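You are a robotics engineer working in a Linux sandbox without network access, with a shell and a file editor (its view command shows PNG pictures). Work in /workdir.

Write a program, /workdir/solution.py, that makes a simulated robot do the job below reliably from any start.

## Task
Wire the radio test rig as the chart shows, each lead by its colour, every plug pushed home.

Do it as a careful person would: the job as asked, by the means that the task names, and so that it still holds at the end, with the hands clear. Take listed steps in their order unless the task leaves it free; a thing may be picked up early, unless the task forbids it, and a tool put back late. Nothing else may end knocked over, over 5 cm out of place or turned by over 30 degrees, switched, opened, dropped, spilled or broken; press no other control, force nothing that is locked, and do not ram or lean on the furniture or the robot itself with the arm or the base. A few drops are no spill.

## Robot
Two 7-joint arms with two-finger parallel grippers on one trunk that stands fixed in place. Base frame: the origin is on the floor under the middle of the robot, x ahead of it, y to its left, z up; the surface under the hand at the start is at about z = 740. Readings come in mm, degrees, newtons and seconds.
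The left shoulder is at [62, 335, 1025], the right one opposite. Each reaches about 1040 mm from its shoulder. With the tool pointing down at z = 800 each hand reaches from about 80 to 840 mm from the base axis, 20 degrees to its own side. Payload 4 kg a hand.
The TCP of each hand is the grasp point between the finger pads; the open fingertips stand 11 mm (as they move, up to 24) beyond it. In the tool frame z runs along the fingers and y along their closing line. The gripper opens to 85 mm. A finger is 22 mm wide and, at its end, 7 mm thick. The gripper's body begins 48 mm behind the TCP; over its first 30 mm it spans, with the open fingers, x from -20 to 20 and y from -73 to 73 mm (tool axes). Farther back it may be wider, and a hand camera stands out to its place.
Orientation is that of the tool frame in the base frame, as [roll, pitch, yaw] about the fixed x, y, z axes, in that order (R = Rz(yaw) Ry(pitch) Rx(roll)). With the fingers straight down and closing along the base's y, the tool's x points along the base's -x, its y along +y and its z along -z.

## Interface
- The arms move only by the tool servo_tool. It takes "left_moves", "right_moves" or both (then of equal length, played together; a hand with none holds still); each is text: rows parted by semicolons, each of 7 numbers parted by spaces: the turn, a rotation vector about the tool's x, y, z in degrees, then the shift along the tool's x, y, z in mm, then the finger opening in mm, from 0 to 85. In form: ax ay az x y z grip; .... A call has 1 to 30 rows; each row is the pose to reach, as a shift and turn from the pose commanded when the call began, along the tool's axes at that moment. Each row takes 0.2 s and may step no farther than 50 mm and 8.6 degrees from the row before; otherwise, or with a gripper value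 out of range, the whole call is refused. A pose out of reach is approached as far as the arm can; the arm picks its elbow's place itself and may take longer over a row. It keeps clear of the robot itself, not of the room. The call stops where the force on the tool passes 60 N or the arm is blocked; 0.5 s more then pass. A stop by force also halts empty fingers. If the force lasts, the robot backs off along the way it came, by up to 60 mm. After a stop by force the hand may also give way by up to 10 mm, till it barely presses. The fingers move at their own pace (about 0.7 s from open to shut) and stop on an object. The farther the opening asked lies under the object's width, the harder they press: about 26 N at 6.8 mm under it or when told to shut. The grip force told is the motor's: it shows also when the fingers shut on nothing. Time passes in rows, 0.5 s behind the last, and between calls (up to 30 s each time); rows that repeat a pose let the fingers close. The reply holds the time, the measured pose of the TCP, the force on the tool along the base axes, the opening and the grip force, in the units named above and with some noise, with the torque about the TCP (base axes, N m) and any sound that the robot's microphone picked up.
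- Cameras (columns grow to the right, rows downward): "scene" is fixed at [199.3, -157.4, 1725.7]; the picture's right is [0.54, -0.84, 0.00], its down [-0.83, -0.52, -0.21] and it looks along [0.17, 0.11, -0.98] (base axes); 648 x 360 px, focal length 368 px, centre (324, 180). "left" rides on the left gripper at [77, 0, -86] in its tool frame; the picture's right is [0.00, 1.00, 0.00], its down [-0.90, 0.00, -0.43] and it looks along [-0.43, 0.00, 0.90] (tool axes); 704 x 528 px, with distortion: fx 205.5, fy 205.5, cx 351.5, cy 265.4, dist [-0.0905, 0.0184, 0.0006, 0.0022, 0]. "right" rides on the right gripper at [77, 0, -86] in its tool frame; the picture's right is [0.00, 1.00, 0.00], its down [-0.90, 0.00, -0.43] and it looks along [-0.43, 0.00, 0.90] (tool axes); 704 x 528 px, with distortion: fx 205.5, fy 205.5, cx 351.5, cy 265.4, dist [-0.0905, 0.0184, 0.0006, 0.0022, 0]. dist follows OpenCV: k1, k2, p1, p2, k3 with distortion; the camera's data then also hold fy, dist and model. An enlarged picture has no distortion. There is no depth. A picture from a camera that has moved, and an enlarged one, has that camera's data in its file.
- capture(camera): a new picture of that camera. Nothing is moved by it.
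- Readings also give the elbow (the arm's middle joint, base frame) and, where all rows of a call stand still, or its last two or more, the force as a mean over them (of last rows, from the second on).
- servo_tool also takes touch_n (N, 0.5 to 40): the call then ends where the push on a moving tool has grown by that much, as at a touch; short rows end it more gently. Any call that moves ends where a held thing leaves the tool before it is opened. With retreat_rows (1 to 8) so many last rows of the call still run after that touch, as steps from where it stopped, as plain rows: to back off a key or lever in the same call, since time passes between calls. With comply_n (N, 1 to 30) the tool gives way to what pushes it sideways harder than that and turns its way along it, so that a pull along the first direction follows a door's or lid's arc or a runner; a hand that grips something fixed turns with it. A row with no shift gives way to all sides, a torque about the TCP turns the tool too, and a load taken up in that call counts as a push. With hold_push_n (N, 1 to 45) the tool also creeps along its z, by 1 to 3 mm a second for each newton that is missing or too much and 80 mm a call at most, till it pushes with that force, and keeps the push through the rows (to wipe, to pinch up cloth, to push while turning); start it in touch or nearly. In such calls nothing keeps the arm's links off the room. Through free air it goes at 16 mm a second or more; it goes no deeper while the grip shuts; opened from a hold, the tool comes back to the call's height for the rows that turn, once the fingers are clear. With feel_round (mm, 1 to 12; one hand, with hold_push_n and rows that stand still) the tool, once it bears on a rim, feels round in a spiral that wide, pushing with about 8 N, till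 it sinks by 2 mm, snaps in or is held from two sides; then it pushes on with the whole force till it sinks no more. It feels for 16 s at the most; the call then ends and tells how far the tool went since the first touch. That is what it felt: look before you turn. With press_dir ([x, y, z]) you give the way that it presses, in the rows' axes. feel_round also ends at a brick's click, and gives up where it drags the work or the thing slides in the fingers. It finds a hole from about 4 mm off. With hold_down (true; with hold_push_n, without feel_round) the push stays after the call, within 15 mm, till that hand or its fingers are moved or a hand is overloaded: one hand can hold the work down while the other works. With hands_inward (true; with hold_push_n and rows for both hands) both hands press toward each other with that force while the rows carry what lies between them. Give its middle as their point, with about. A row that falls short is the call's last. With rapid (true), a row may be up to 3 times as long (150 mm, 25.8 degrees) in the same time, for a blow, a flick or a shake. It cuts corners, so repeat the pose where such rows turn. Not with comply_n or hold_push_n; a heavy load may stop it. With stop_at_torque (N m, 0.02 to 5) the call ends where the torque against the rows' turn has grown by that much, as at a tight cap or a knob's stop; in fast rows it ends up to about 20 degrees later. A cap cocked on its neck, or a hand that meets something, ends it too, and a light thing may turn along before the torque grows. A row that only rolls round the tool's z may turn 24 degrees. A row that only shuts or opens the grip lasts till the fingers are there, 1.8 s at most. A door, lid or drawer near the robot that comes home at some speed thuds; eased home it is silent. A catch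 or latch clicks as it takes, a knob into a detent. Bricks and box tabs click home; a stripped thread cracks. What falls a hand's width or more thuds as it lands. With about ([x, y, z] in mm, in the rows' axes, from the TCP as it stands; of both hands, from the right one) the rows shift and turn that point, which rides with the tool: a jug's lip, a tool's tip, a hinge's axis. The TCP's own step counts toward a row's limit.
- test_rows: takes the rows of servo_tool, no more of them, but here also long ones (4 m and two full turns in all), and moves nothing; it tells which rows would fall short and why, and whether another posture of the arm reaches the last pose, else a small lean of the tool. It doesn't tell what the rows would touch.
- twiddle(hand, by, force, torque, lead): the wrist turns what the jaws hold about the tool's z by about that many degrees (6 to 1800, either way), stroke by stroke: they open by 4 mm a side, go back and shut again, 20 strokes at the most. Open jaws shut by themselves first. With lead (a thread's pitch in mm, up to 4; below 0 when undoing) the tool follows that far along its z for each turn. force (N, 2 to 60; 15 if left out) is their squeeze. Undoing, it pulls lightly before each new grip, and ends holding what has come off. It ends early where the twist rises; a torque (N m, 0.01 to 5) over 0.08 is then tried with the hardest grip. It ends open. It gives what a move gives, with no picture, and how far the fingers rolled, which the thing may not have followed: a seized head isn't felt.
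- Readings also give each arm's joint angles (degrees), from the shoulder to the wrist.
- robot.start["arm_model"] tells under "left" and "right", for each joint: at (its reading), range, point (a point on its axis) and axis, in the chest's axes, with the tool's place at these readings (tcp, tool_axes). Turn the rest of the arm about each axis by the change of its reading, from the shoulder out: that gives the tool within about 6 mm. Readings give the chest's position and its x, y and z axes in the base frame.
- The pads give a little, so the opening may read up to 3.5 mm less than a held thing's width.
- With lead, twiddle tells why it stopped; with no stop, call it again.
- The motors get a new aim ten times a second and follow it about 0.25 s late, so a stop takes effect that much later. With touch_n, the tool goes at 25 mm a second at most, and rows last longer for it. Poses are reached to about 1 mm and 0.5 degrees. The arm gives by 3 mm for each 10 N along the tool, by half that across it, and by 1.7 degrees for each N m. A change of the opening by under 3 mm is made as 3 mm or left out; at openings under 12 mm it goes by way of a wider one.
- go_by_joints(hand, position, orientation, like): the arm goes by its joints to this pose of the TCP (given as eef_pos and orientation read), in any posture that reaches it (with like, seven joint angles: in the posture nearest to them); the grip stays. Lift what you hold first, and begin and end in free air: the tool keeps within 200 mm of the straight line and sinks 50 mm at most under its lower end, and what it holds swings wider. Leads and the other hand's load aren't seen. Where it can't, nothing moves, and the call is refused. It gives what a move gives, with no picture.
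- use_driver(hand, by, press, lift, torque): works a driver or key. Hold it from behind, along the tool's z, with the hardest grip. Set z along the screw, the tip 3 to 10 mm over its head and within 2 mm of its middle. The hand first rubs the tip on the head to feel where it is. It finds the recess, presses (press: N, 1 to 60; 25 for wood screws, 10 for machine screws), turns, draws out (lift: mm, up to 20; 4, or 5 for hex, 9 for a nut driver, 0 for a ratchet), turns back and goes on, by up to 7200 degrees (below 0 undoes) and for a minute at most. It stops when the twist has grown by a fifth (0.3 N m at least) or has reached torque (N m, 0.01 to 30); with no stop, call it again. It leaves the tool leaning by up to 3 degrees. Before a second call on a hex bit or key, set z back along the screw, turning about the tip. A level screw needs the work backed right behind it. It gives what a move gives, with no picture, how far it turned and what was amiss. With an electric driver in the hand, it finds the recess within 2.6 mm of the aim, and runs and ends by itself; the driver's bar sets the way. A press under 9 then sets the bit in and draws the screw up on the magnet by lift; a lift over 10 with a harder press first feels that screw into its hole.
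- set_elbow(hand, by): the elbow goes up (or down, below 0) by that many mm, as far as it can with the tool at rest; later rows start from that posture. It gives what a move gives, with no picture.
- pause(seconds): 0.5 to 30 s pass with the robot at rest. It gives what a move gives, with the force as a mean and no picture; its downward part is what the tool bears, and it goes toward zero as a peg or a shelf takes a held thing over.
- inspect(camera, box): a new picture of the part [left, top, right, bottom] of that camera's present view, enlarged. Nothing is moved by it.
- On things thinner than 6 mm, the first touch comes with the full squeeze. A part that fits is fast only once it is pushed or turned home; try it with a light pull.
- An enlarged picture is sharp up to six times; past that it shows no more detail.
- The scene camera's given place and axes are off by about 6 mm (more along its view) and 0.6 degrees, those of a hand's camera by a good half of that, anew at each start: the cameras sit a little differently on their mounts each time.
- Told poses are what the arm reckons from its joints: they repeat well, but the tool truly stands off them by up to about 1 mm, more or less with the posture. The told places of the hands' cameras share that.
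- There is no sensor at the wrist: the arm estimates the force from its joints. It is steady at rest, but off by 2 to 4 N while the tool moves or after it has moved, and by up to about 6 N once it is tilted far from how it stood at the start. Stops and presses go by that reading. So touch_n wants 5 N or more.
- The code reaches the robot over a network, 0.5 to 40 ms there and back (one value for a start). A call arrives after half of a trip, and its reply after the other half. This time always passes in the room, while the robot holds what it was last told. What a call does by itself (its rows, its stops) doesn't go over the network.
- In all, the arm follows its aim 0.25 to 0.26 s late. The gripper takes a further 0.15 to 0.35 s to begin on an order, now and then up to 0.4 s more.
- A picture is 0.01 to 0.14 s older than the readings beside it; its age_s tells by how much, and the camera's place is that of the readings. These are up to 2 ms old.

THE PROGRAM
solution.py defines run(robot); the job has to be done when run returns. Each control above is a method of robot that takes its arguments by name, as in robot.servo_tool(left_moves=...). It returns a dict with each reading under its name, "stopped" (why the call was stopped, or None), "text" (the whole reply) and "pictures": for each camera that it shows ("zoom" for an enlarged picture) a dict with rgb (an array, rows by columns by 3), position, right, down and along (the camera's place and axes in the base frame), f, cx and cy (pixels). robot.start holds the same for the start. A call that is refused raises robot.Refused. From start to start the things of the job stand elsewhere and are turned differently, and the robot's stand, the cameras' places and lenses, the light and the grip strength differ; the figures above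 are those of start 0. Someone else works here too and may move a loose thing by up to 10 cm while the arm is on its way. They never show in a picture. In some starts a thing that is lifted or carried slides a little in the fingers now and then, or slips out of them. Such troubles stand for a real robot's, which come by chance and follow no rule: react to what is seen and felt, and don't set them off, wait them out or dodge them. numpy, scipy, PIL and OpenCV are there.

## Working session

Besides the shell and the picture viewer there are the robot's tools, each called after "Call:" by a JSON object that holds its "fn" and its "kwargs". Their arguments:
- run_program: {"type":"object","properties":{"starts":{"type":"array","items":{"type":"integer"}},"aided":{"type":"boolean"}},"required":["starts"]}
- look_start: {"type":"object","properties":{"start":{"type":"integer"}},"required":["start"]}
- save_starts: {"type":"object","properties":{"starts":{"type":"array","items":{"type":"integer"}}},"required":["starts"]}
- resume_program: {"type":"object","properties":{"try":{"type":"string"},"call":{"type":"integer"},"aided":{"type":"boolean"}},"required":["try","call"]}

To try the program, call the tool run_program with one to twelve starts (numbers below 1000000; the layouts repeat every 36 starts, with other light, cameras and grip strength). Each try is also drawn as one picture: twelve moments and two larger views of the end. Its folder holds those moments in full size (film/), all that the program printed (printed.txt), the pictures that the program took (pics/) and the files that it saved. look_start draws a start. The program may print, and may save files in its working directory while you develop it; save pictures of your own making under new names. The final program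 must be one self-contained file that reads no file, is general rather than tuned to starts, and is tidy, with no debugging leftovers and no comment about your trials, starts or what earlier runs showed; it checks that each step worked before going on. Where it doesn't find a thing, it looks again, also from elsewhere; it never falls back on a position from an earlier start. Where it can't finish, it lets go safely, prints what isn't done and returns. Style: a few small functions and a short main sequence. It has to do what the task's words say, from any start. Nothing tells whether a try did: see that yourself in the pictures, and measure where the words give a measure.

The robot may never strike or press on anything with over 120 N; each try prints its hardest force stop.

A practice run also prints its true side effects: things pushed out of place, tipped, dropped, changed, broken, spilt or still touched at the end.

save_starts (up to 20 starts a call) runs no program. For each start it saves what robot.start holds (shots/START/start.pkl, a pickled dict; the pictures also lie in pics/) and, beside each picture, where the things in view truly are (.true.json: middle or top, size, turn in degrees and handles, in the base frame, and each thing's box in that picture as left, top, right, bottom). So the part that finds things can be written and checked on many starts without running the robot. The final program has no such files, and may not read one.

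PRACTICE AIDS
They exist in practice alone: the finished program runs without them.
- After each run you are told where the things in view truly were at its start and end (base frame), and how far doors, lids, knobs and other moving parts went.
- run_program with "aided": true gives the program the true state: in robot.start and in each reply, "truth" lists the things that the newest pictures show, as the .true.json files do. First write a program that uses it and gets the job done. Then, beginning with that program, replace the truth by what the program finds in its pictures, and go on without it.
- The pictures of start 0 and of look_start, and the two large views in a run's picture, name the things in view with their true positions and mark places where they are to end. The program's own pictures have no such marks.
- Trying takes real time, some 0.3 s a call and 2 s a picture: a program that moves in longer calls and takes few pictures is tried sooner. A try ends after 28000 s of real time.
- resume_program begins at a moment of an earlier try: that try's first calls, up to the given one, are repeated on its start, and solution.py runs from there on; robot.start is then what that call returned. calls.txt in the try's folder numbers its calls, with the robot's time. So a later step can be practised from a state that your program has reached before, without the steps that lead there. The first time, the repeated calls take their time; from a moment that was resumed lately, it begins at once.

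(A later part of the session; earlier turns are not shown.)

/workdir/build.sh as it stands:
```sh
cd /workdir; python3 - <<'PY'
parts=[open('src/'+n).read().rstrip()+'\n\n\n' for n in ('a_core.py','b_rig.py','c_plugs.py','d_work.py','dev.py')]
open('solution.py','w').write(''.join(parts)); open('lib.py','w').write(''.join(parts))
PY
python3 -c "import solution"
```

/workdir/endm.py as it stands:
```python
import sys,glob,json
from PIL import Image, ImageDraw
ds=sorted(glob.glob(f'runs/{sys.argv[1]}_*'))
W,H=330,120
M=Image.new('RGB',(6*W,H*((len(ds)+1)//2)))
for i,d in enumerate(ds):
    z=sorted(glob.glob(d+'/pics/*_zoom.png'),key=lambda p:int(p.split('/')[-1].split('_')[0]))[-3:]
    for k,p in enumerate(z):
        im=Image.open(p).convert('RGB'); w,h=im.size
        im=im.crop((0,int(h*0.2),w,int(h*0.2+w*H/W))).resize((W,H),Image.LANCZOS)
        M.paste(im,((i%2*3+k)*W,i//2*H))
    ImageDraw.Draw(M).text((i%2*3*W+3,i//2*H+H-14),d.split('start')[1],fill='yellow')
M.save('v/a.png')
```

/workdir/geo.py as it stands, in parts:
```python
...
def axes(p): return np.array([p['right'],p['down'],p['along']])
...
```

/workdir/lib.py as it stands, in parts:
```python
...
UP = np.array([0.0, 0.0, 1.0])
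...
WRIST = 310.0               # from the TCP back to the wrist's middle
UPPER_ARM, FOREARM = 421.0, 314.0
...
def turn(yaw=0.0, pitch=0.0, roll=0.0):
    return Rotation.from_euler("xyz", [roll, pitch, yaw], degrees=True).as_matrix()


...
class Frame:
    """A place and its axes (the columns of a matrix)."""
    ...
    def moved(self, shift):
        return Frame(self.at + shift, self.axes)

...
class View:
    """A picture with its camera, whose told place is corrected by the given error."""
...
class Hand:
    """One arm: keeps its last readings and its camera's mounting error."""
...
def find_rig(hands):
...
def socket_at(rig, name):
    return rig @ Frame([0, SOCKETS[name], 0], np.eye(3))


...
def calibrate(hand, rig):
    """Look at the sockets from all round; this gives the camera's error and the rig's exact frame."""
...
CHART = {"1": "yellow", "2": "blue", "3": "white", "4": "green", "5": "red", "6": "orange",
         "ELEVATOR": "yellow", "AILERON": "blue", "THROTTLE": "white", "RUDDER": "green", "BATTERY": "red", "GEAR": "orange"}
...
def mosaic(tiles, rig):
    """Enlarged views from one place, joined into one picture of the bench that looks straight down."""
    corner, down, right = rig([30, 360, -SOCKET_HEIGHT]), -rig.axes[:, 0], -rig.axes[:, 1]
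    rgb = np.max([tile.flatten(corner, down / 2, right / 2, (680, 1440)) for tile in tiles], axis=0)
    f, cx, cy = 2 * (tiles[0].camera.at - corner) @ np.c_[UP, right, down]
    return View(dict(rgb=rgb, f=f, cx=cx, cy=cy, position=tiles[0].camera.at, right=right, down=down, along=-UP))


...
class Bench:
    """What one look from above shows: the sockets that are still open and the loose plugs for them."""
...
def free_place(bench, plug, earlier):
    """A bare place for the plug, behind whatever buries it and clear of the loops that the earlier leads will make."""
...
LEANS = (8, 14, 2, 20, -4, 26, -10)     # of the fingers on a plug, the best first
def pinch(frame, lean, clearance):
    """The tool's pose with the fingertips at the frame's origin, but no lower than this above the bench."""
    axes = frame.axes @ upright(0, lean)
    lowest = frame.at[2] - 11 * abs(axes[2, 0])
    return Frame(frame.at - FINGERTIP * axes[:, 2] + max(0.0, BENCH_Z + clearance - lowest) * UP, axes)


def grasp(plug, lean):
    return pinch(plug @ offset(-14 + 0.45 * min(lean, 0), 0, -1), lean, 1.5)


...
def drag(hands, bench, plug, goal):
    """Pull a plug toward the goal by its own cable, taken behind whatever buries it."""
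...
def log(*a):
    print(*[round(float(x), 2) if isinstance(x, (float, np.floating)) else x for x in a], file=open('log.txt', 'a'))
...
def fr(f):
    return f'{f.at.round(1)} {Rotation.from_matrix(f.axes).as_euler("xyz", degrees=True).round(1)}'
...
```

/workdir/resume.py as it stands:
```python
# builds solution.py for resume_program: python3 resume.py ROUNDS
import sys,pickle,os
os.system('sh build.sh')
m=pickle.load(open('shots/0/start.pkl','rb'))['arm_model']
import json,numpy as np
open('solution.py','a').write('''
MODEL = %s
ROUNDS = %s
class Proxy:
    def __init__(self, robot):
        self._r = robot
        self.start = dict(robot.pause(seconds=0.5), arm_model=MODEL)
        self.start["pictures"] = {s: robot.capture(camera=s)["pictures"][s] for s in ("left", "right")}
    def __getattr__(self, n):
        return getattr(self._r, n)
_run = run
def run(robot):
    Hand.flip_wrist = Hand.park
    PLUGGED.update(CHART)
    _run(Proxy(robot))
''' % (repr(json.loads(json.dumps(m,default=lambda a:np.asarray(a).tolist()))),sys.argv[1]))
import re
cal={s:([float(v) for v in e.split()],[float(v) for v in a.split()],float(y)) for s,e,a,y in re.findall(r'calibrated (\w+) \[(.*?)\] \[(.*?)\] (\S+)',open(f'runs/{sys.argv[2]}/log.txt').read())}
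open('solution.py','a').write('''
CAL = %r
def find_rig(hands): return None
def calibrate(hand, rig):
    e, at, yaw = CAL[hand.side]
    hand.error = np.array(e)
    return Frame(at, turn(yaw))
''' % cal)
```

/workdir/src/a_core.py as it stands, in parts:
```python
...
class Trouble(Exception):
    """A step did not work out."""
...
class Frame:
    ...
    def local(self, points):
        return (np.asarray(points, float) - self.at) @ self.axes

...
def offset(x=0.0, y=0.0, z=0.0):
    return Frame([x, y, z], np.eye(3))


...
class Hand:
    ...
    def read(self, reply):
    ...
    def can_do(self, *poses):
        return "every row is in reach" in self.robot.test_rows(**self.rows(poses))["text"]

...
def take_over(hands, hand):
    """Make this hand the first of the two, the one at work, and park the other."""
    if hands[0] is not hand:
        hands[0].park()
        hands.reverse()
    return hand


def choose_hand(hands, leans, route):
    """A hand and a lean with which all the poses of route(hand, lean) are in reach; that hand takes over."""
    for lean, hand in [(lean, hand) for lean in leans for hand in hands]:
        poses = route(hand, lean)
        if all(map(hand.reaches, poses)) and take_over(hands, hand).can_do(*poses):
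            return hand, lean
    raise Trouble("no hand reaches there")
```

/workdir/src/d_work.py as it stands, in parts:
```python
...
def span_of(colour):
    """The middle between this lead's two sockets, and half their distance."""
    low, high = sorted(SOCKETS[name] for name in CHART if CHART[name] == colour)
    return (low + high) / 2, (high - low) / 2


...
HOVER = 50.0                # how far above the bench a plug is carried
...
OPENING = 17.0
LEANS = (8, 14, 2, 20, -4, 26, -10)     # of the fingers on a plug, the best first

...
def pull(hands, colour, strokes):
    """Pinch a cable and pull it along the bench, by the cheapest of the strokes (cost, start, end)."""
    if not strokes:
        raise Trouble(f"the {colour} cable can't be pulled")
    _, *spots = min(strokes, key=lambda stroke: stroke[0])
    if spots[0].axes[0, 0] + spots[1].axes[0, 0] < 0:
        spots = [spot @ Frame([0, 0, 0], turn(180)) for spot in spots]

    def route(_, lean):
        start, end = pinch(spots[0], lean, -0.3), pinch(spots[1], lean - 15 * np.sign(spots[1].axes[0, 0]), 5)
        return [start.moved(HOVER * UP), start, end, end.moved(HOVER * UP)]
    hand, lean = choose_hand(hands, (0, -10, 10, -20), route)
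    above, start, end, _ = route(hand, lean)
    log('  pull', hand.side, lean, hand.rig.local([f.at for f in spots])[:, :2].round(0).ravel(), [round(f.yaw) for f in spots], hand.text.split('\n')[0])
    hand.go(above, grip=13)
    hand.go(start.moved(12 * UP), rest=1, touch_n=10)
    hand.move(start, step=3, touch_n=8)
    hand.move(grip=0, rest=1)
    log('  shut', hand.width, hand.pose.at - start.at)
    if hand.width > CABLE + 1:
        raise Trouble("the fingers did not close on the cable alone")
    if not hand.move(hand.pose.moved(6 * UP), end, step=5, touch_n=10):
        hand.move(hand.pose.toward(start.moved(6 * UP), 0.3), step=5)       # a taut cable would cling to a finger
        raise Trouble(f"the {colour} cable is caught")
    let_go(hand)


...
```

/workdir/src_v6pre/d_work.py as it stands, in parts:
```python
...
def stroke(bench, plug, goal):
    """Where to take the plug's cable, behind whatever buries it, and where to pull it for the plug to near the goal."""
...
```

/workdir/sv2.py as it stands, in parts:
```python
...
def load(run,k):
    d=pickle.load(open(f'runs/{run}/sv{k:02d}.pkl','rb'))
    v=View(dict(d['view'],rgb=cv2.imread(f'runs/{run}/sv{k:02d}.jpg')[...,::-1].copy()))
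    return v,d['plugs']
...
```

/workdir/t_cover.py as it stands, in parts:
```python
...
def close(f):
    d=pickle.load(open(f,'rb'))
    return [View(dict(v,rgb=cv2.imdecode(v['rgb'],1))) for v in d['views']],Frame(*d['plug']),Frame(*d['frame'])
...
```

Call:
{"fn": "run_program", "kwargs": {"starts": [50403,50442,50481,50520,50559,50598,50637,50676,50715,50754,50793,50796]}}

```text
start 50403: the program ran to its end; ended at 600 s after 452 calls; force stops 0; side effects: none; picture: runs/038_start50403/film.png
truly, at the start (base frame, mm): yellow lead middle [434.0, -67.0, 742.0]; yellow plug middle [533.0, -59.0, 744.0], turned -98.0 degrees; yellow plug middle [527.0, -100.0, 744.0], turned -98.0 degrees; blue lead middle [363.0, 141.0, 742.0]; blue plug middle [448.0, 194.0, 744.0], turned -70.0 degrees; blue plug middle [462.0, 154.0, 744.0], turned -70.0 degrees; white lead middle [436.0, -250.0, 742.0]; white plug middle [536.0, -238.0, 744.0], turned -95.0 degrees; white plug middle [532.0, -280.0, 744.0], turned -95.0 degrees; green lead middle [417.0, -5.0, 742.0]; green plug middle [515.0, 13.0, 744.0], turned -91.0 degrees; green plug middle [514.0, -29.0, 744.0], turned -91.0 degrees; red lead middle [420.0, 94.0, 742.0]; red plug middle [517.0, 119.0, 744.0], turned -88.0 degrees; red plug middle [519.0, 77.0, 744.0], turned -88.0 degrees; orange lead middle [359.0, -108.0, 742.0]
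truly, at the end (base frame, mm): yellow lead middle [481.0, 79.0, 756.0]; yellow plug middle [558.0, 18.0, 767.0], turned -90.0 degrees; yellow plug middle [558.0, 125.0, 767.0], turned -90.0 degrees; blue lead middle [484.0, 86.0, 760.0]; blue plug middle [558.0, -10.0, 767.0], turned -90.0 degrees; blue plug middle [558.0, 180.0, 767.0], turned -90.0 degrees; white lead middle [477.0, -104.0, 755.0]; white plug middle [558.0, -170.0, 767.0], turned -90.0 degrees; white plug middle [558.0, -36.0, 767.0], turned -90.0 degrees; green lead middle [466.0, 3.0, 752.0]; green plug middle [558.0, 70.0, 767.0], turned -90.0 degrees; green plug middle [558.0, -63.0, 767.0], turned -90.0 degrees; red lead middle [486.0, -184.0, 761.0]; red plug middle [558.0, -280.0, 767.0], turned -90.0 degrees; red plug middle [558.0, -90.0, 767.0], turned -90.0 degrees; orange lead middle [475.0, -170.0, 752.0]
All twelve plugs are home.

start 50442: the program ran to its end; ended at 519 s after 383 calls; force stops 0; side effects: none; picture: runs/038_start50442/film.png
truly, at the start (base frame, mm): yellow lead middle [402.0, -134.0, 742.0]; yellow plug middle [501.0, -127.0, 744.0], turned -98.0 degrees; yellow plug middle [496.0, -169.0, 744.0], turned -98.0 degrees; blue lead middle [323.0, 140.0, 742.0]; blue plug middle [423.0, 135.0, 744.0], turned -105.0 degrees; blue plug middle [412.0, 94.0, 744.0], turned -105.0 degrees; white lead middle [416.0, -379.0, 742.0]; white plug middle [492.0, -312.0, 744.0], turned -61.0 degrees; white plug middle [512.0, -349.0, 744.0], turned -61.0 degrees; green lead middle [423.0, -24.0, 742.0]; green plug middle [523.0, -28.0, 744.0], turned -104.0 degrees; green plug middle [513.0, -69.0, 744.0], turned -104.0 degrees; red lead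 middle [414.0, 70.0, 743.0]; red plug middle [512.0, 67.0, 744.0], turned -103.0 degrees; red plug middle [503.0, 26.0, 744.0], turned -103.0 degrees; orange lead middle [403.0, -244.0, 742.0]
truly, at the end (base frame, mm): yellow lead middle [474.0, 19.0, 754.0]; yellow plug middle [558.0, -32.0, 767.0], turned -90.0 degrees; yellow plug middle [558.0, 75.0, 767.0], turned -90.0 degrees; blue lead middle [473.0, 36.0, 754.0]; blue plug middle [558.0, 130.0, 767.0], turned -90.0 degrees; blue plug middle [558.0, -59.0, 767.0], turned -90.0 degrees; white lead middle [477.0, -153.0, 754.0]; white plug middle [558.0, -220.0, 767.0], turned -90.0 degrees; white plug middle [558.0, -86.0, 767.0], turned -90.0 degrees; green lead middle [466.0, -46.0, 751.0]; green plug middle [558.0, 20.0, 767.0], turned -90.0 degrees; green plug middle [558.0, -113.0, 767.0], turned -91.0 degrees; red lead middle [485.0, -234.0, 763.0]; red plug middle [558.0, -330.0, 767.0], turned -90.0 degrees; red plug middle [558.0, -140.0, 767.0], turned -90.0 degrees; orange lead middle [464.0, -222.0, 751.0]
All twelve plugs are home.

start 50481: the program ran to its end; ended at 504 s after 372 calls; force stops 0; side effects: none; picture: runs/038_start50481/film.png
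truly, at the start (base frame, mm): yellow lead middle [378.0, -112.0, 742.0]; yellow plug middle [471.0, -76.0, 744.0], turned -80.0 degrees; yellow plug middle [478.0, -117.0, 744.0], turned -80.0 degrees; blue lead middle [358.0, 252.0, 742.0]; blue plug middle [450.0, 212.0, 744.0], turned -125.0 degrees; blue plug middle [426.0, 178.0, 744.0], turned -125.0 degrees; white lead middle [355.0, -358.0, 742.0]; white plug middle [428.0, -289.0, 744.0], turned -58.0 degrees; white plug middle [450.0, -325.0, 744.0], turned -58.0 degrees; green lead middle [297.0, -31.0, 742.0]; green plug middle [394.0, -6.0, 744.0], turned -88.0 degrees; green plug middle [395.0, -48.0, 744.0], turned -88.0 degrees; red lead middle [351.0, 59.0, 742.0]; red plug middle [432.0, 118.0, 744.0], turned -67.0 degrees; red plug middle [449.0, 79.0, 744.0], turned -67.0 degrees; orange lead middle [308.0, -150.0, 742.0]
truly, at the end (base frame, mm): yellow lead middle [424.0, 72.0, 756.0]; yellow plug middle [508.0, 18.0, 767.0], turned -90.0 degrees; yellow plug middle [508.0, 125.0, 767.0], turned -90.0 degrees; blue lead middle [437.0, 85.0, 756.0]; blue plug middle [508.0, -9.0, 767.0], turned -90.0 degrees; blue plug middle [508.0, 180.0, 767.0], turned -90.0 degrees; white lead middle [427.0, -103.0, 755.0]; white plug middle [508.0, -170.0, 767.0], turned -90.0 degrees; white plug middle [508.0, -36.0, 767.0], turned -90.0 degrees; green lead middle [416.0, 4.0, 751.0]; green plug middle [508.0, 70.0, 767.0], turned -90.0 degrees; green plug middle [508.0, -63.0, 767.0], turned -90.0 degrees; red lead middle [437.0, -185.0, 758.0]; red plug middle [508.0, -280.0, 767.0], turned -90.0 degrees; red plug middle [508.0, -90.0, 767.0], turned -90.0 degrees; orange lead middle [414.0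, -172.0, 752.0]
All twelve plugs are home.

start 50520: the program ran to its end; ended at 477 s after 359 calls; force stops 0; side effects: none; picture: runs/038_start50520/film.png
truly, at the start (base frame, mm): yellow lead middle [311.0, -121.0, 742.0]; yellow plug middle [410.0, -106.0, 744.0], turned -93.0 degrees; yellow plug middle [407.0, -148.0, 744.0], turned -93.0 degrees; blue lead middle [308.0, 98.0, 743.0]; blue plug middle [387.0, 160.0, 744.0], turned -64.0 degrees; blue plug middle [403.0, 124.0, 745.0], turned -64.0 degrees; white lead middle [288.0, -272.0, 742.0]; white plug middle [383.0, -304.0, 744.0], turned -121.0 degrees; white plug middle [361.0, -340.0, 744.0], turned -121.0 degrees; green lead middle [251.0, -45.0, 742.0]; green plug middle [351.0, -41.0, 744.0], turned -100.0 degrees; green plug middle [344.0, -82.0, 744.0], turned -100.0 degrees; red lead middle [305.0, 101.0, 743.0]; red plug middle [411.0, 81.0, 744.0], turned -110.0 degrees; red plug middle [379.0, 45.0, 745.0], turned -108.0 degrees; orange lead middle [340.0, -289.0, 745.0]
truly, at the end (base frame, mm): yellow lead middle [373.0, 20.0, 755.0]; yellow plug middle [458.0, -32.0, 767.0], turned -90.0 degrees; yellow plug middle [458.0, 75.0, 767.0], turned -90.0 degrees; blue lead middle [390.0, 36.0, 755.0]; blue plug middle [458.0, -59.0, 767.0], turned -90.0 degrees; blue plug middle [458.0, 130.0, 767.0], turned -90.0 degrees; white lead middle [377.0, -153.0, 754.0]; white plug middle [458.0, -220.0, 767.0], turned -90.0 degrees; white plug middle [458.0, -86.0, 767.0], turned -90.0 degrees; green lead middle [366.0, -47.0, 753.0]; green plug middle [458.0, 20.0, 767.0], turned -90.0 degrees; green plug middle [458.0, -113.0, 767.0], turned -90.0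 degrees; red lead middle [386.0, -234.0, 761.0]; red plug middle [458.0, -330.0, 767.0], turned -90.0 degrees; red plug middle [458.0, -140.0, 767.0], turned -90.0 degrees; orange lead middle [366.0, -222.0, 752.0]
All twelve plugs are home.

start 50559: the program ran to its end; ended at 507 s after 387 calls; force stops 0; side effects: none; picture: runs/038_start50559/film.png
truly, at the start (base frame, mm): yellow lead middle [411.0, -113.0, 743.0]; yellow plug middle [509.0, -107.0, 745.0], turned -101.0 degrees; yellow plug middle [507.0, -150.0, 745.0], turned -99.0 degrees; blue lead middle [425.0, 135.0, 742.0]; blue plug middle [523.0, 158.0, 744.0], turned -89.0 degrees; blue plug middle [523.0, 116.0, 744.0], turned -89.0 degrees; white lead middle [474.0, -318.0, 742.0]; white plug middle [569.0, -287.0, 744.0], turned -83.0 degrees; white plug middle [574.0, -328.0, 744.0], turned -83.0 degrees; green lead middle [494.0, -105.0, 742.0]; green plug middle [568.0, -38.0, 744.0], turned -61.0 degrees; green plug middle [589.0, -75.0, 744.0], turned -59.0 degrees; red lead middle [402.0, -19.0, 742.0]; red plug middle [479.0, 45.0, 744.0], turned -63.0 degrees; red plug middle [499.0, 8.0, 744.0], turned -63.0 degrees; orange lead middle [482.0, -204.0, 742.0]
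truly, at the end (base frame, mm): yellow lead middle [524.0, 20.0, 752.0]; yellow plug middle [608.0, -32.0, 767.0], turned -90.0 degrees; yellow plug middle [608.0, 75.0, 767.0], turned -90.0 degrees; blue lead middle [537.0, 36.0, 757.0]; blue plug middle [608.0, -59.0, 767.0], turned -90.0 degrees; blue plug middle [608.0, 130.0, 767.0], turned -90.0 degrees; white lead middle [527.0, -154.0, 755.0]; white plug middle [608.0, -220.0, 767.0], turned -90.0 degrees; white plug middle [608.0, -86.0, 767.0], turned -90.0 degrees; green lead middle [520.0, -35.0, 755.0]; green plug middle [608.0, 20.0, 767.0], turned -90.0 degrees; green plug middle [608.0, -113.0, 767.0], turned -90.0 degrees; red lead middle [537.0, -235.0, 760.0]; red plug middle [608.0, -330.0, 767.0], turned -90.0 degrees; red plug middle [608.0, -140.0, 767.0], turned -90.0 degrees; orange lead middle [514.0, -222.0, 753.0]
All twelve plugs are home.

start 50598: the program ran to its end; ended at 807 s after 594 calls; force stops 0; side effects: none; picture: runs/038_start50598/film.png
truly, at the start (base frame, mm): yellow lead middle [290.0, -96.0, 742.0]; yellow plug middle [383.0, -85.0, 744.0], turned -85.0 degrees; yellow plug middle [387.0, -127.0, 744.0], turned -85.0 degrees; blue lead middle [303.0, 172.0, 743.0]; blue plug middle [402.0, 194.0, 744.0], turned -89.0 degrees; blue plug middle [400.0, 153.0, 744.0], turned -91.0 degrees; white lead middle [248.0, -272.0, 742.0]; white plug middle [347.0, -256.0, 744.0], turned -92.0 degrees; white plug middle [345.0, -297.0, 744.0], turned -92.0 degrees; green lead middle [331.0, -13.0, 742.0]; green plug middle [431.0, -1.0, 744.0], turned -95.0 degrees; green plug middle [427.0, -43.0, 744.0], turned -95.0 degrees; red lead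 middle [273.0, 121.0, 742.0]; red plug middle [369.0, 113.0, 744.0], turned -107.0 degrees; red plug middle [365.0, 74.0, 744.0], turned -107.0 degrees; orange lead middle [244.0, -152.0, 742.0]
truly, at the end (base frame, mm): yellow lead middle [367.0, 85.0, 757.0]; yellow plug middle [458.0, 125.0, 767.0], turned -90.0 degrees; yellow plug middle [458.0, 18.0, 767.0], turned -90.0 degrees; blue lead middle [383.0, 96.0, 758.0]; blue plug middle [458.0, 180.0, 767.0], turned 90.0 degrees; blue plug middle [458.0, -9.0, 767.0], turned 90.0 degrees; white lead middle [377.0, -104.0, 756.0]; white plug middle [458.0, -170.0, 767.0], turned -90.0 degrees; white plug middle [458.0, -36.0, 767.0], turned -90.0 degrees; green lead middle [366.0, 3.0, 752.0]; green plug middle [458.0, 70.0, 767.0], turned -90.0 degrees; green plug middle [458.0, -64.0, 767.0], turned -90.0 degrees; red lead middle [377.0, -172.0, 757.0]; red plug middle [458.0, -280.0, 767.0], turned -90.0 degrees; red plug middle [458.0, -90.0, 767.0], turned -90.0 degrees; orange lead middle [364.0, -168.0, 752.0]
All twelve plugs are home.

start 50637: the program ran to its end; ended at 854 s after 644 calls; force stops 0; side effects: none; picture: runs/038_start50637/film.png
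truly, at the start (base frame, mm): yellow lead middle [385.0, -82.0, 742.0]; yellow plug middle [486.0, -77.0, 744.0], turned -103.0 degrees; yellow plug middle [477.0, -118.0, 744.0], turned -103.0 degrees; blue lead middle [382.0, 182.0, 742.0]; blue plug middle [477.0, 216.0, 744.0], turned -83.0 degrees; blue plug middle [482.0, 174.0, 744.0], turned -83.0 degrees; white lead middle [242.0, -167.0, 741.0]; white plug middle [337.0, -136.0, 744.0], turned -84.0 degrees; white plug middle [341.0, -177.0, 745.0], turned -84.0 degrees; green lead middle [392.0, -21.0, 742.0]; green plug middle [489.0, 4.0, 744.0], turned -88.0 degrees; green plug middle [490.0, -38.0, 744.0], turned -88.0 degrees; red lead middle [321.0, 113.0, 742.0]; red plug middle [415.0, 77.0, 744.0], turned -123.0 degrees; red plug middle [392.0, 42.0, 744.0], turned -123.0 degrees; orange lead middle [333.0, -159.0, 742.0]
truly, at the end (base frame, mm): yellow lead middle [423.0, 70.0, 756.0]; yellow plug middle [508.0, 17.0, 767.0], turned -90.0 degrees; yellow plug middle [508.0, 125.0, 767.0], turned -90.0 degrees; blue lead middle [438.0, 86.0, 755.0]; blue plug middle [508.0, -9.0, 767.0], turned -90.0 degrees; blue plug middle [508.0, 180.0, 767.0], turned -90.0 degrees; white lead middle [421.0, -124.0, 753.0]; white plug middle [508.0, -37.0, 767.0], turned -90.0 degrees; white plug middle [508.0, -170.0, 767.0], turned -90.0 degrees; green lead middle [416.0, 4.0, 753.0]; green plug middle [508.0, 70.0, 767.0], turned -90.0 degrees; green plug middle [508.0, -63.0, 767.0], turned -90.0 degrees; red lead middle [431.0, -170.0, 758.0]; red plug middle [508.0, -280.0, 767.0], turned -90.0 degrees; red plug middle [508.0, -90.0, 767.0], turned -90.0 degrees; orange lead middle [434.0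, -192.0, 753.0]
All twelve plugs are home.

start 50676: the program ran to its end; ended at 817 s after 616 calls; force stops 0; side effects: none; picture: runs/038_start50676/film.png
truly, at the start (base frame, mm): yellow lead middle [475.0, -135.0, 742.0]; yellow plug middle [554.0, -75.0, 744.0], turned -65.0 degrees; yellow plug middle [572.0, -113.0, 744.0], turned -65.0 degrees; blue lead middle [424.0, 141.0, 742.0]; blue plug middle [490.0, 199.0, 744.0], turned -73.0 degrees; blue plug middle [532.0, 166.0, 744.0], turned -65.0 degrees; white lead middle [416.0, -292.0, 742.0]; white plug middle [511.0, -263.0, 744.0], turned -85.0 degrees; white plug middle [515.0, -305.0, 744.0], turned -85.0 degrees; green lead middle [469.0, 36.0, 742.0]; green plug middle [570.0, 20.0, 744.0], turned -118.0 degrees; green plug middle [550.0, -17.0, 744.0], turned -118.0 degrees; red lead middle [434.0, 101.0, 743.0]; red plug middle [532.0, 85.0, 744.0], turned -110.0 degrees; red plug middle [519.0, 47.0, 744.0], turned -111.0 degrees; orange lead middle [363.0, -58.0, 742.0]
truly, at the end (base frame, mm): yellow lead middle [524.0, 68.0, 754.0]; yellow plug middle [608.0, 18.0, 767.0], turned -90.0 degrees; yellow plug middle [608.0, 125.0, 767.0], turned -90.0 degrees; blue lead middle [567.0, 46.0, 768.0]; blue plug middle [608.0, -9.0, 767.0], turned -90.0 degrees; blue plug middle [608.0, 180.0, 767.0], turned -90.0 degrees; white lead middle [527.0, -103.0, 754.0]; white plug middle [608.0, -170.0, 767.0], turned -90.0 degrees; white plug middle [608.0, -36.0, 767.0], turned -90.0 degrees; green lead middle [517.0, -3.0, 751.0]; green plug middle [608.0, 70.0, 767.0], turned -90.0 degrees; green plug middle [608.0, -63.0, 767.0], turned -90.0 degrees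; red lead middle [568.0, -143.0, 769.0]; red plug middle [608.0, -279.0, 767.0], turned -90.0 degrees; red plug middle [608.0, -90.0, 767.0], turned -90.0 degrees; orange lead middle [526.0, -174.0, 754.0]
All twelve plugs are home.

start 50715: the program ran to its end; ended at 441 s after 333 calls; force stops 0; side effects: none; picture: runs/038_start50715/film.png
truly, at the start (base frame, mm): yellow lead middle [305.0, -83.0, 742.0]; yellow plug middle [403.0, -60.0, 744.0], turned -89.0 degrees; yellow plug middle [403.0, -102.0, 744.0], turned -90.0 degrees; blue lead middle [385.0, 166.0, 742.0]; blue plug middle [472.0, 216.0, 744.0], turned -73.0 degrees; blue plug middle [485.0, 176.0, 744.0], turned -73.0 degrees; white lead middle [372.0, -322.0, 742.0]; white plug middle [466.0, -288.0, 744.0], turned -82.0 degrees; white plug middle [472.0, -329.0, 744.0], turned -82.0 degrees; green lead middle [355.0, -15.0, 742.0]; green plug middle [451.0, 14.0, 744.0], turned -85.0 degrees; green plug middle [454.0, -28.0, 744.0], turned -85.0 degrees; red lead middle [289.0, 27.0, 742.0]; red plug middle [370.0, 85.0, 744.0], turned -67.0 degrees; red plug middle [387.0, 46.0, 744.0], turned -67.0 degrees; orange lead middle [363.0, -140.0, 742.0]
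truly, at the end (base frame, mm): yellow lead middle [423.0, 70.0, 756.0]; yellow plug middle [508.0, 17.0, 767.0], turned -90.0 degrees; yellow plug middle [508.0, 125.0, 767.0], turned -90.0 degrees; blue lead middle [438.0, 85.0, 755.0]; blue plug middle [508.0, -9.0, 767.0], turned -90.0 degrees; blue plug middle [508.0, 180.0, 767.0], turned -90.0 degrees; white lead middle [427.0, -104.0, 755.0]; white plug middle [508.0, -170.0, 767.0], turned -90.0 degrees; white plug middle [508.0, -36.0, 767.0], turned -90.0 degrees; green lead middle [416.0, 3.0, 751.0]; green plug middle [508.0, 70.0, 767.0], turned -90.0 degrees; green plug middle [508.0, -63.0, 767.0], turned -90.0 degrees; red lead middle [437.0, -185.0, 758.0]; red plug middle [508.0, -280.0, 767.0], turned -90.0 degrees; red plug middle [508.0, -90.0, 767.0], turned -90.0 degrees; orange lead middle [414.0, -171.0, 752.0]
All twelve plugs are home.

start 50754: the program ran to its end; ended at 614 s after 447 calls; force stops 0; side effects: none; picture: runs/038_start50754/film.png
truly, at the start (base frame, mm): yellow lead middle [337.0, -130.0, 742.0]; yellow plug middle [424.0, -81.0, 744.0], turned -73.0 degrees; yellow plug middle [437.0, -121.0, 744.0], turned -73.0 degrees; blue lead middle [280.0, 147.0, 742.0]; blue plug middle [378.0, 171.0, 744.0], turned -88.0 degrees; blue plug middle [379.0, 129.0, 744.0], turned -88.0 degrees; white lead middle [252.0, -221.0, 742.0]; white plug middle [351.0, -235.0, 744.0], turned -110.0 degrees; white plug middle [337.0, -274.0, 744.0], turned -110.0 degrees; green lead middle [317.0, -45.0, 742.0]; green plug middle [404.0, 6.0, 744.0], turned -71.0 degrees; green plug middle [417.0, -34.0, 744.0], turned -71.0 degrees; red lead middle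 [253.0, 25.0, 742.0]; red plug middle [351.0, 42.0, 744.0], turned -92.0 degrees; red plug middle [350.0, 0.0, 744.0], turned -92.0 degrees; orange lead middle [240.0, -77.0, 743.0]
truly, at the end (base frame, mm): yellow lead middle [373.0, 74.0, 755.0]; yellow plug middle [458.0, 18.0, 767.0], turned -90.0 degrees; yellow plug middle [458.0, 125.0, 767.0], turned -90.0 degrees; blue lead middle [373.0, 86.0, 753.0]; blue plug middle [458.0, 180.0, 767.0], turned -90.0 degrees; blue plug middle [458.0, -9.0, 767.0], turned -90.0 degrees; white lead middle [377.0, -103.0, 756.0]; white plug middle [458.0, -170.0, 767.0], turned -90.0 degrees; white plug middle [458.0, -36.0, 767.0], turned -90.0 degrees; green lead middle [366.0, 3.0, 751.0]; green plug middle [458.0, 70.0, 767.0], turned -90.0 degrees; green plug middle [458.0, -63.0, 767.0], turned -90.0 degrees; red lead middle [387.0, -185.0, 758.0]; red plug middle [458.0, -280.0, 767.0], turned -90.0 degrees; red plug middle [458.0, -90.0, 767.0], turned -90.0 degrees; orange lead middle [417.0, -207.0, 758.0]
All twelve plugs are home.

start 50793: the program ran to its end; ended at 574 s after 437 calls; force stops 0; side effects: none; picture: runs/038_start50793/film.png
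truly, at the start (base frame, mm): yellow lead middle [327.0, -47.0, 742.0]; yellow plug middle [415.0, -90.0, 745.0], turned -126.0 degrees; yellow plug middle [396.0, -119.0, 744.0], turned -126.0 degrees; blue lead middle [322.0, 156.0, 742.0]; blue plug middle [408.0, 207.0, 744.0], turned -72.0 degrees; blue plug middle [422.0, 167.0, 744.0], turned -72.0 degrees; white lead middle [261.0, -224.0, 742.0]; white plug middle [355.0, -187.0, 744.0], turned -80.0 degrees; white plug middle [360.0, -229.0, 745.0], turned -80.0 degrees; green lead middle [389.0, -35.0, 742.0]; green plug middle [490.0, -42.0, 744.0], turned -106.0 degrees; green plug middle [477.0, -81.0, 744.0], turned -107.0 degrees; red lead middle [293.0, 32.0, 742.0]; red plug middle [394.0, 42.0, 744.0], turned -93.0 degrees; red plug middle [388.0, 6.0, 744.0], turned -95.0 degrees; orange lead middle [338.0, -224.0, 742.0]
truly, at the end (base frame, mm): yellow lead middle [421.0, 72.0, 755.0]; yellow plug middle [508.0, 18.0, 767.0], turned -90.0 degrees; yellow plug middle [508.0, 125.0, 767.0], turned -90.0 degrees; blue lead middle [437.0, 85.0, 755.0]; blue plug middle [508.0, -9.0, 767.0], turned -90.0 degrees; blue plug middle [508.0, 180.0, 767.0], turned -90.0 degrees; white lead middle [428.0, -103.0, 753.0]; white plug middle [508.0, -170.0, 767.0], turned -90.0 degrees; white plug middle [508.0, -36.0, 767.0], turned -90.0 degrees; green lead middle [416.0, 4.0, 755.0]; green plug middle [508.0, -63.0, 767.0], turned 90.0 degrees; green plug middle [508.0, 70.0, 767.0], turned 90.0 degrees; red lead middle [439.0, -185.0, 759.0]; red plug middle [508.0, -280.0, 767.0], turned -90.0 degrees; red plug middle [508.0, -90.0, 767.0], turned -90.0 degrees; orange lead middle [414.0, -171.0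, 753.0]
All twelve plugs are home.

start 50796: the program ran to its end; ended at 686 s after 527 calls; force stops 0; side effects: none; picture: runs/038_start50796/film.png
truly, at the start (base frame, mm): yellow lead middle [389.0, -154.0, 742.0]; yellow plug middle [479.0, -112.0, 744.0], turned -77.0 degrees; yellow plug middle [489.0, -153.0, 744.0], turned -77.0 degrees; blue lead middle [341.0, 141.0, 742.0]; blue plug middle [440.0, 156.0, 744.0], turned -94.0 degrees; blue plug middle [438.0, 114.0, 744.0], turned -94.0 degrees; white lead middle [328.0, -333.0, 742.0]; white plug middle [424.0, -304.0, 744.0], turned -85.0 degrees; white plug middle [428.0, -346.0, 744.0], turned -85.0 degrees; green lead middle [331.0, -77.0, 742.0]; green plug middle [425.0, -51.0, 744.0], turned -80.0 degrees; green plug middle [432.0, -92.0, 744.0], turned -80.0 degrees; red lead middle [261.0, -80.0, 742.0]; red plug middle [360.0, -64.0, 744.0], turned -93.0 degrees; red plug middle [358.0, -106.0, 744.0], turned -93.0 degrees; orange lead middle [319.0, -182.0, 743.0]
truly, at the end (base frame, mm): yellow lead middle [424.0, 20.0, 753.0]; yellow plug middle [508.0, -32.0, 767.0], turned -90.0 degrees; yellow plug middle [508.0, 75.0, 767.0], turned -90.0 degrees; blue lead middle [436.0, 36.0, 759.0]; blue plug middle [508.0, -59.0, 767.0], turned -90.0 degrees; blue plug middle [508.0, 130.0, 767.0], turned -90.0 degrees; white lead middle [427.0, -154.0, 754.0]; white plug middle [508.0, -220.0, 767.0], turned -90.0 degrees; white plug middle [508.0, -86.0, 767.0], turned -90.0 degrees; green lead middle [433.0, -40.0, 757.0]; green plug middle [508.0, -113.0, 767.0], turned -90.0 degrees; green plug middle [508.0, 20.0, 767.0], turned -90.0 degrees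; red lead middle [363.0, -160.0, 748.0]; red plug middle [507.0, -141.0, 767.0], turned -84.0 degrees; red plug middle [277.0, -282.0, 745.0], turned 170.0 degrees; orange lead middle [415.0, -232.0, 751.0]
Not plugged in: BATTERY
```

```bash
cd /workdir && python3 endm.py 037 && cp v/a.png v/e37.png && python3 endm.py 038 && cp v/a.png v/e38.png
```

```text
(no output)
```

```bash
cd /workdir && tail -48 runs/038_start50796/calls.txt | awk '{printf "%s %s %s | ",$1,$2,$4}'; echo; python3 - <<'E'
import glob,json
from PIL import Image, ImageDraw
z=sorted(glob.glob('runs/038_start50796/pics/*_zoom.png'),key=lambda p:int(p.split('/')[-1].split('_')[0]))[-12:]
M=Image.new('RGB',(4*400,3*300))
for k,p in enumerate(z):
    M.paste(Image.open(p).convert('RGB').rotate(180).resize((400,300)),(k%4*400,k//4*300)); ImageDraw.Draw(M).text((k%4*400+3,k//4*300+3),p.split('/')[-1],fill='yellow')
M.save('v/a.png')
E
```

```text
480 628.7 inspect | 481 629.5 test_rows | 482 631.6 servo_tool | 483 631.6 inspect | 484 633.2 servo_tool | 485 633.2 inspect | 486 637.2 servo_tool | 487 638.5 servo_tool | 488 639.8 servo_tool | 489 639.8 inspect | 490 641.7 servo_tool | 491 645.8 servo_tool | 492 647.3 servo_tool | 493 647.3 inspect | 494 648.7 servo_tool | 495 651.6 servo_tool | 496 653.1 servo_tool | 497 654.4 servo_tool | 498 656.5 servo_tool | 499 656.5 inspect | 500 656.5 inspect | 501 656.5 inspect | 502 656.6 inspect | 503 658.8 servo_tool | 504 659.7 servo_tool | 505 661.6 servo_tool | 506 664.5 servo_tool | 507 664.5 inspect | 508 664.5 inspect | 509 664.5 inspect | 510 664.6 inspect | 511 666.8 servo_tool | 512 667.7 servo_tool | 513 671.2 servo_tool | 514 673.1 servo_tool | 515 673.1 inspect | 516 673.1 inspect | 517 673.1 inspect | 518 673.1 inspect | 519 675.4 servo_tool | 520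 676.3 servo_tool | 521 678.8 servo_tool | 522 682.5 servo_tool | 523 682.5 inspect | 524 682.5 inspect | 525 682.5 inspect | 526 682.5 inspect | 527 686.0 servo_tool | 
```

View /workdir/v/a.png

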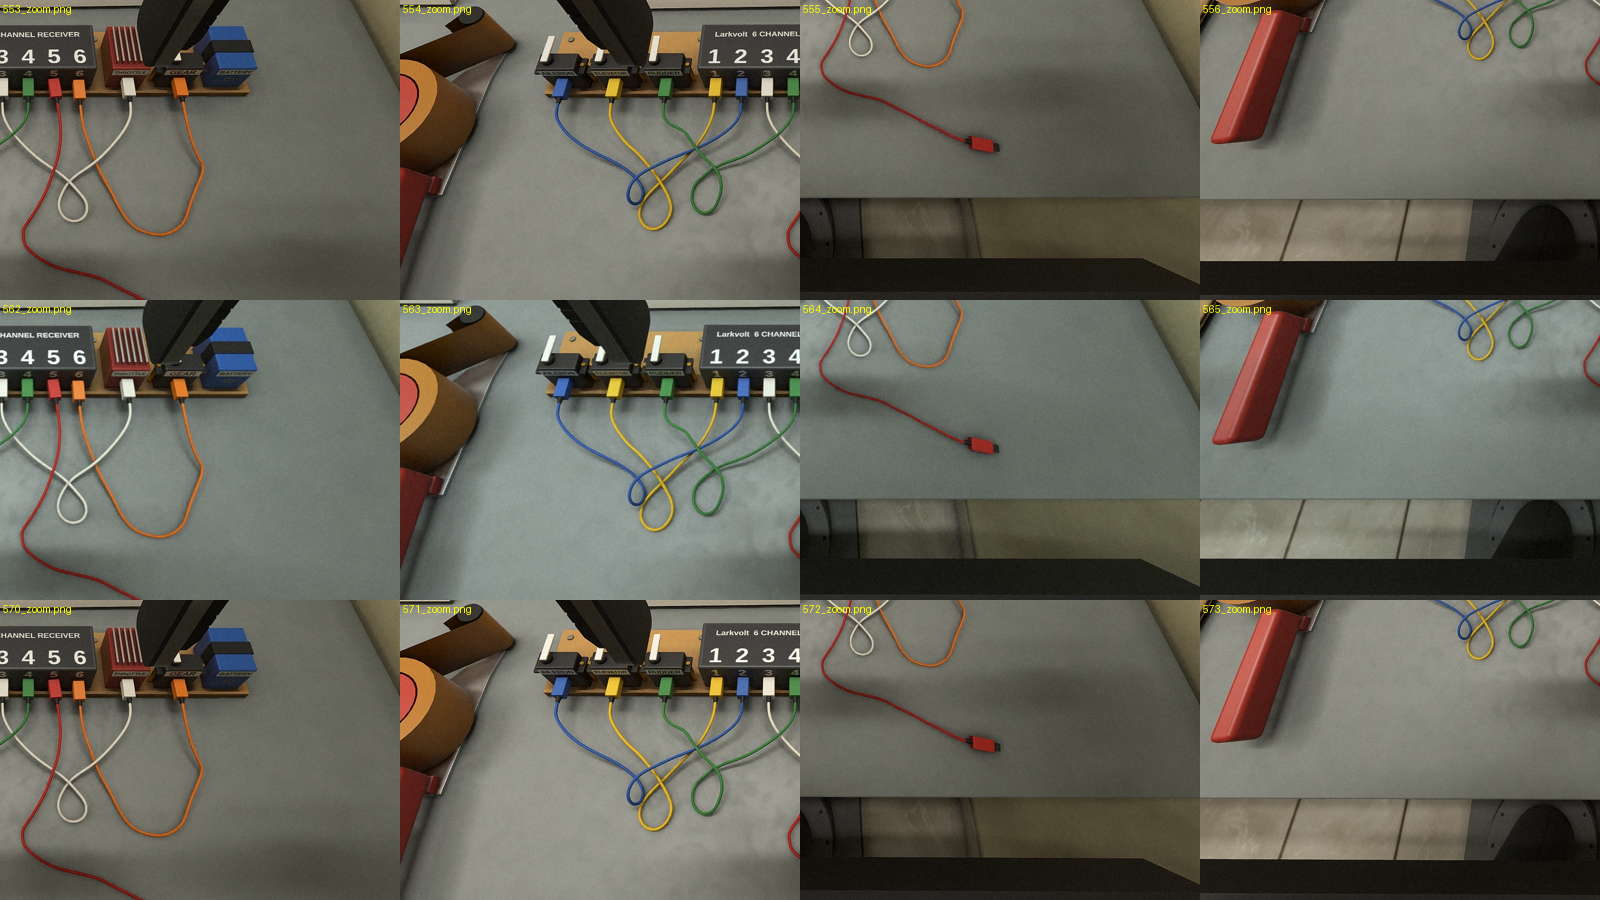

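```bash
cd /workdir && sh build.sh && cp tidy_v8.py solution.py && cat > rp.py <<'E'
import json,pickle,lib
from lib import *
from PIL import Image
lib.log=lambda *a: print(*a); lib.logsurvey=lambda *a: None
def pic(n):
    c=json.load(open(f'runs/038_start50796/pics/{n}_zoom.json')); c['rgb']=np.array(Image.open(f'runs/038_start50796/pics/{n}_zoom.png').convert('RGB')); return View(c)
class R:
    start=pickle.load(open('shots/0/start.pkl','rb'))
rig=Frame([515,-100,767],turn(0))
hands=[Hand(R,'left'),Hand(R,'right')]
for h in hands: h.rig=rig
b=Bench(mosaic([pic(n) for n in (570,571,572,573)],rig),rig,set(CHART)-{'BATTERY'})
p=b.plugs[0]
if __name__=='__main__':
    print(b.todo,fr(p.frame),p.cable[::4].round(0))
    def det(h,pose):
        arm=pose([0,0,-WRIST])-h.shoulder; span=np.linalg.norm(arm)
        fd=np.arccos((span**2+FOREARM**2-UPPER_ARM**2)/(2*span*FOREARM))-np.arcsin(arm[2]/span)
        td=np.arctan2(-pose.axes[2,2],pose.axes[:2,2]@arm[:2]/np.linalg.norm(arm[:2]))
        return round(span),round(np.degrees(td-fd))
    h=hands[1]
    for lean in LEANS:
        take=grasp(p.frame,lean); print(lean,det(h,take),det(h,take.moved(50*UP)),det(h,grasp(socket_at(rig,'BATTERY'),lean)))
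    g=free_place(b,p,[]); print('goal',fr(g))
    def fake(hands,colour,strokes):
        print(len(strokes))
        for c,s,e in sorted(strokes,key=lambda s:s[0])[:6]: print(round(c,2),fr(s),fr(e),[det(h,pinch(s,l,0)) for l in (0,-20,20)])
    lib.pull=fake; drag(hands,b,p,g)
E
python3 rp.py
```

```text
  seen red 0.60911983 [-241. -190.] -100 set()
['BATTERY'] [ 273.6 -289.9  744.5] [   0.     0.  -100.4] [[ 279. -262.  742.]
 [ 286. -243.  742.]
 [ 295. -225.  742.]
 [ 304. -207.  742.]
 [ 313. -189.  742.]
 [ 320. -171.  742.]
 [ 325. -151.  742.]
 [ 330. -132.  742.]
 [ 341. -115.  742.]]
8 (255, 11) (270, 24) (405, 22)
14 (275, 17) (287, 30) (370, 11)
2 (238, 5) (254, 20) (439, 32)
20 (297, 24) (307, 35) (335, -1)
-4 (225, 1) (242, 16) (472, 42)
26 (319, 31) (327, 41) (301, -14)
-10 (216, -3) (232, 13) (503, 52)
goal [ 333.6 -229.9  744.5] [  0.    0.  -40.4]
DRAG red 0 [-241. -190.] [-181. -130.]
76
-0.5 [ 308.3 -198.3  736.5] [   0.     0.  -115.4] [ 271.7 -154.   736.5] [  0.    0.  -55.4] [(290, 12), (208, -18), (386, 40)]
-0.5 [ 306.4 -203.   736.5] [   0.     0.  -115.4] [ 274.8 -158.   736.5] [  0.    0.  -55.4] [(287, 11), (206, -18), (381, 39)]
-0.49 [ 304.2 -207.4  736.5] [   0.     0.  -115.4] [ 277.5 -162.2  736.5] [  0.    0.  -55.4] [(283, 11), (203, -19), (377, 39)]
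-0.48 [ 302.  -211.9  736.5] [   0.     0.  -116.4] [ 280.3 -166.3  736.5] [  0.    0.  -56.4] [(279, 10), (198, -20), (373, 38)]
-0.48 [ 299.7 -216.4  736.5] [   0.     0.  -116.4] [ 283.1 -170.5  736.5] [  0.    0.  -56.4] [(275, 9), (196, -20), (369, 38)]
-0.48 [ 308.3 -198.3  736.5] [   0.     0.  -115.4] [ 279.  -162.9  736.5] [  0.    0.  -67.4] [(290, 12), (208, -18), (386, 40)]
```

```bash
cd /workdir && cp -r src src_v8 && python3 - <<'E'
def sub(p,pairs):
    t=open(p).read()
    for a,b in pairs:
        assert t.count(a)==1,(p,a); t=t.replace(a,b)
    open(p,'w').write(t)
sub('src/a_core.py',[('''def choose_hand(hands, leans, route):
    """A hand and a lean with which all the poses of route(hand, lean) are in reach; that hand takes over."""
    for lean, hand in [(lean, hand) for lean in leans for hand in hands]:
        poses = route(hand, lean)
        if all(map(hand.reaches, poses)) and take_over(hands, hand).can_do(*poses):
            return hand, lean
''','''def choose_hand(hands, ways, route):
    """A hand and the first of the ways with all the poses of route(hand, way) in reach; that hand takes over."""
    for way, hand in [(way, hand) for way in ways for hand in hands]:
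        poses = route(hand, way)
        if all(map(hand.reaches, poses)) and take_over(hands, hand).can_do(*poses):
            return hand, way
''')])
sub('src/d_work.py',[('''    """Pinch a cable and pull it along the bench, by the cheapest of the strokes (cost, start, end)."""
    if not strokes:
        raise Trouble(f"the {colour} cable can't be pulled")
    _, *spots = min(strokes, key=lambda stroke: stroke[0])
    if spots[0].axes[0, 0] + spots[1].axes[0, 0] < 0:
        spots = [spot @ Frame([0, 0, 0], turn(180)) for spot in spots]

    def route(_, lean):
        start, end = pinch(spots[0], lean, -0.3), pinch(spots[1], lean - 15 * np.sign(spots[1].axes[0, 0]), 5)
        return [start.moved(HOVER * UP), start, end, end.moved(HOVER * UP)]
    hand, lean = choose_hand(hands, (0, -10, 10, -20), route)
    above, start, end, _ = route(hand, lean)
    log('  pull', hand.side, lean, hand.rig.local([f.at for f in spots])[:, :2].round(0).ravel(), [round(f.yaw) for f in spots], hand.text.split('\\n')[0])
''','''    """Pinch a cable and pull it along the bench, by the cheapest of the strokes (cost, start, end) that is in reach."""
    def route(_, way):
        lean, *spots = way
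        if spots[0].axes[0, 0] + spots[1].axes[0, 0] < 0:
            spots = [spot @ Frame([0, 0, 0], turn(180)) for spot in spots]
        start, end = pinch(spots[0], lean, -0.3), pinch(spots[1], lean - 15 * np.sign(spots[1].axes[0, 0]), 5)
        return [start.moved(HOVER * UP), start, end, end.moved(HOVER * UP)]
    strokes = sorted(strokes, key=lambda stroke: stroke[0])
    hand, way = choose_hand(hands, [(lean, *spots) for _, *spots in strokes for lean in (0, -10, 10, -20, 20)], route)
    above, start, end, _ = route(hand, way)
    log('  pull', hand.side, way[0], [s[1] is way[1] and s[2] is way[2] for s in strokes].index(True), hand.rig.local([f.at for f in way[1:]])[:, :2].round(0).ravel(), [round(f.yaw) for f in way[1:]], hand.text.split('\\n')[0])
'''),
('LEANS = (8, 14, 2, 20, -4, 26, -10)     # of','LEANS = (8, 14, 2, 20, -4, 26, -10, 11, 5, 17, -1, 23)      # of')])
E
sh build.sh && cp tidy_v8.py solution.py && cat > dz.py <<'E'
# dead zones: where can a free plug neither be plugged in nor pulled (straight cable behind it, clipped to the bench)?
import pickle,lib
from lib import *
class R:
    start=pickle.load(open('shots/0/start.pkl','rb'))
hands=[Hand(R,'left'),Hand(R,'right')]
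for rx,ry in ((465,-50),(465,-150),(515,-100),(715,-50)):
    rig=Frame([rx,ry,767],turn(0))
    for name in ('BATTERY','5','AILERON'):
        rows=[]
        for x in (-60,-120,-180,-240):
            row=''
            for y in range(280,-281,-40):
                if abs(y-span_of(CHART[name])[0])>260: row+=' '; continue
                n=0
                for yaw in range(-180,180,45):
                    f=rig@Frame([x,y,-22.5],turn(yaw))
                    n+=any(all(map(h.reaches,[grasp(f,l),grasp(f,l).moved(50*UP),grasp(socket_at(rig,name)@offset(10),l),grasp(socket_at(rig,name)@offset(10),l).moved(30*UP)])) for l in LEANS for h in hands)
                row+=str(n)
            rows.append(row)
        print(rx,ry,name[:3],' | '.join(rows))
E
python3 dz.py
```

```text
465 -50 BAT     88888888888 |     88888888888 |     88888888876 |     88888763200
465 -50 5     88888888888 |     88888888888 |     88888888877 |     88888883323
465 -50 AIL 88888888880     | 88888888880     | 88888888880     | 24688888880    
465 -150 BAT     88888888888 |     88888888888 |     88888876678 |     88865220012
465 -150 5     88888888888 |     88888888888 |     88888876678 |     88865220012
465 -150 AIL 88888888888     | 88888888888     | 88888888887     | 88888888744    
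515 -100 BAT     88888888888 |     88888888888 |     88888888888 |     88888886545
515 -100 5     88888888888 |     88888888888 |     88888888888 |     88888886646
515 -100 AIL 88888888888     | 88888888888     | 88888888888     | 88888888888    
715 -50 BAT     37888888888 |     88888888888 |     88888888888 |     88888888888
715 -50 5     65688888888 |     88888888888 |     88888888888 |     88888888888
715 -50 AIL 88888884331     | 88888888831     | 88888888881     | 88888888881    
```

```bash
cd /workdir && cat > recal.py <<'E'
# replays the calibration of a tidy run from its pictures and writes the lines into its log.txt
import sys,glob,json,pickle,lib
from lib import *
from PIL import Image
d='runs/'+sys.argv[1]
z=iter(sorted(glob.glob(d+'/pics/*_zoom.png'),key=lambda p:int(p.split('/')[-1].split('_')[0])))
out=open(d+'/log.txt','w')
lib.log=lambda *a: print(*[round(float(x),2) if isinstance(x,(float,np.floating)) else x for x in a],file=out)
class R: start=pickle.load(open('shots/0/start.pkl','rb'))
def look(self,*a):
    p=next(z); c=json.load(open(p[:-3]+'json')); c['rgb']=np.array(Image.open(p).convert('RGB')); return View(c,self.error)
def move(self,*poses,**k):
    if poses: self.pose=poses[-1]
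    return True
Hand.look,Hand.move,Hand.park=look,move,lambda s:None
hands=[Hand(R,'left'),Hand(R,'right')]
rig=find_rig(hands)
for h in hands[::-1]: h.rig=rig=calibrate(h,rig)
out.close()
E
python3 recal.py 038_start50796 && grep calibrated runs/038_start50796/log.txt && python3 resume.py 8 038_start50796 && echo "LEANS = LEANS[:7]" >> solution.py
```

```text
calibrated right [-0.46  2.95 10.29  0.3   0.04  0.22] [ 515.4  -100.44  766.38] 0.0 rms 0.1 7
calibrated left [-2.22  2.13  1.87  0.06  0.14  0.1 ] [ 514.75 -100.9   767.82] 0.03 rms 0.07 8
```

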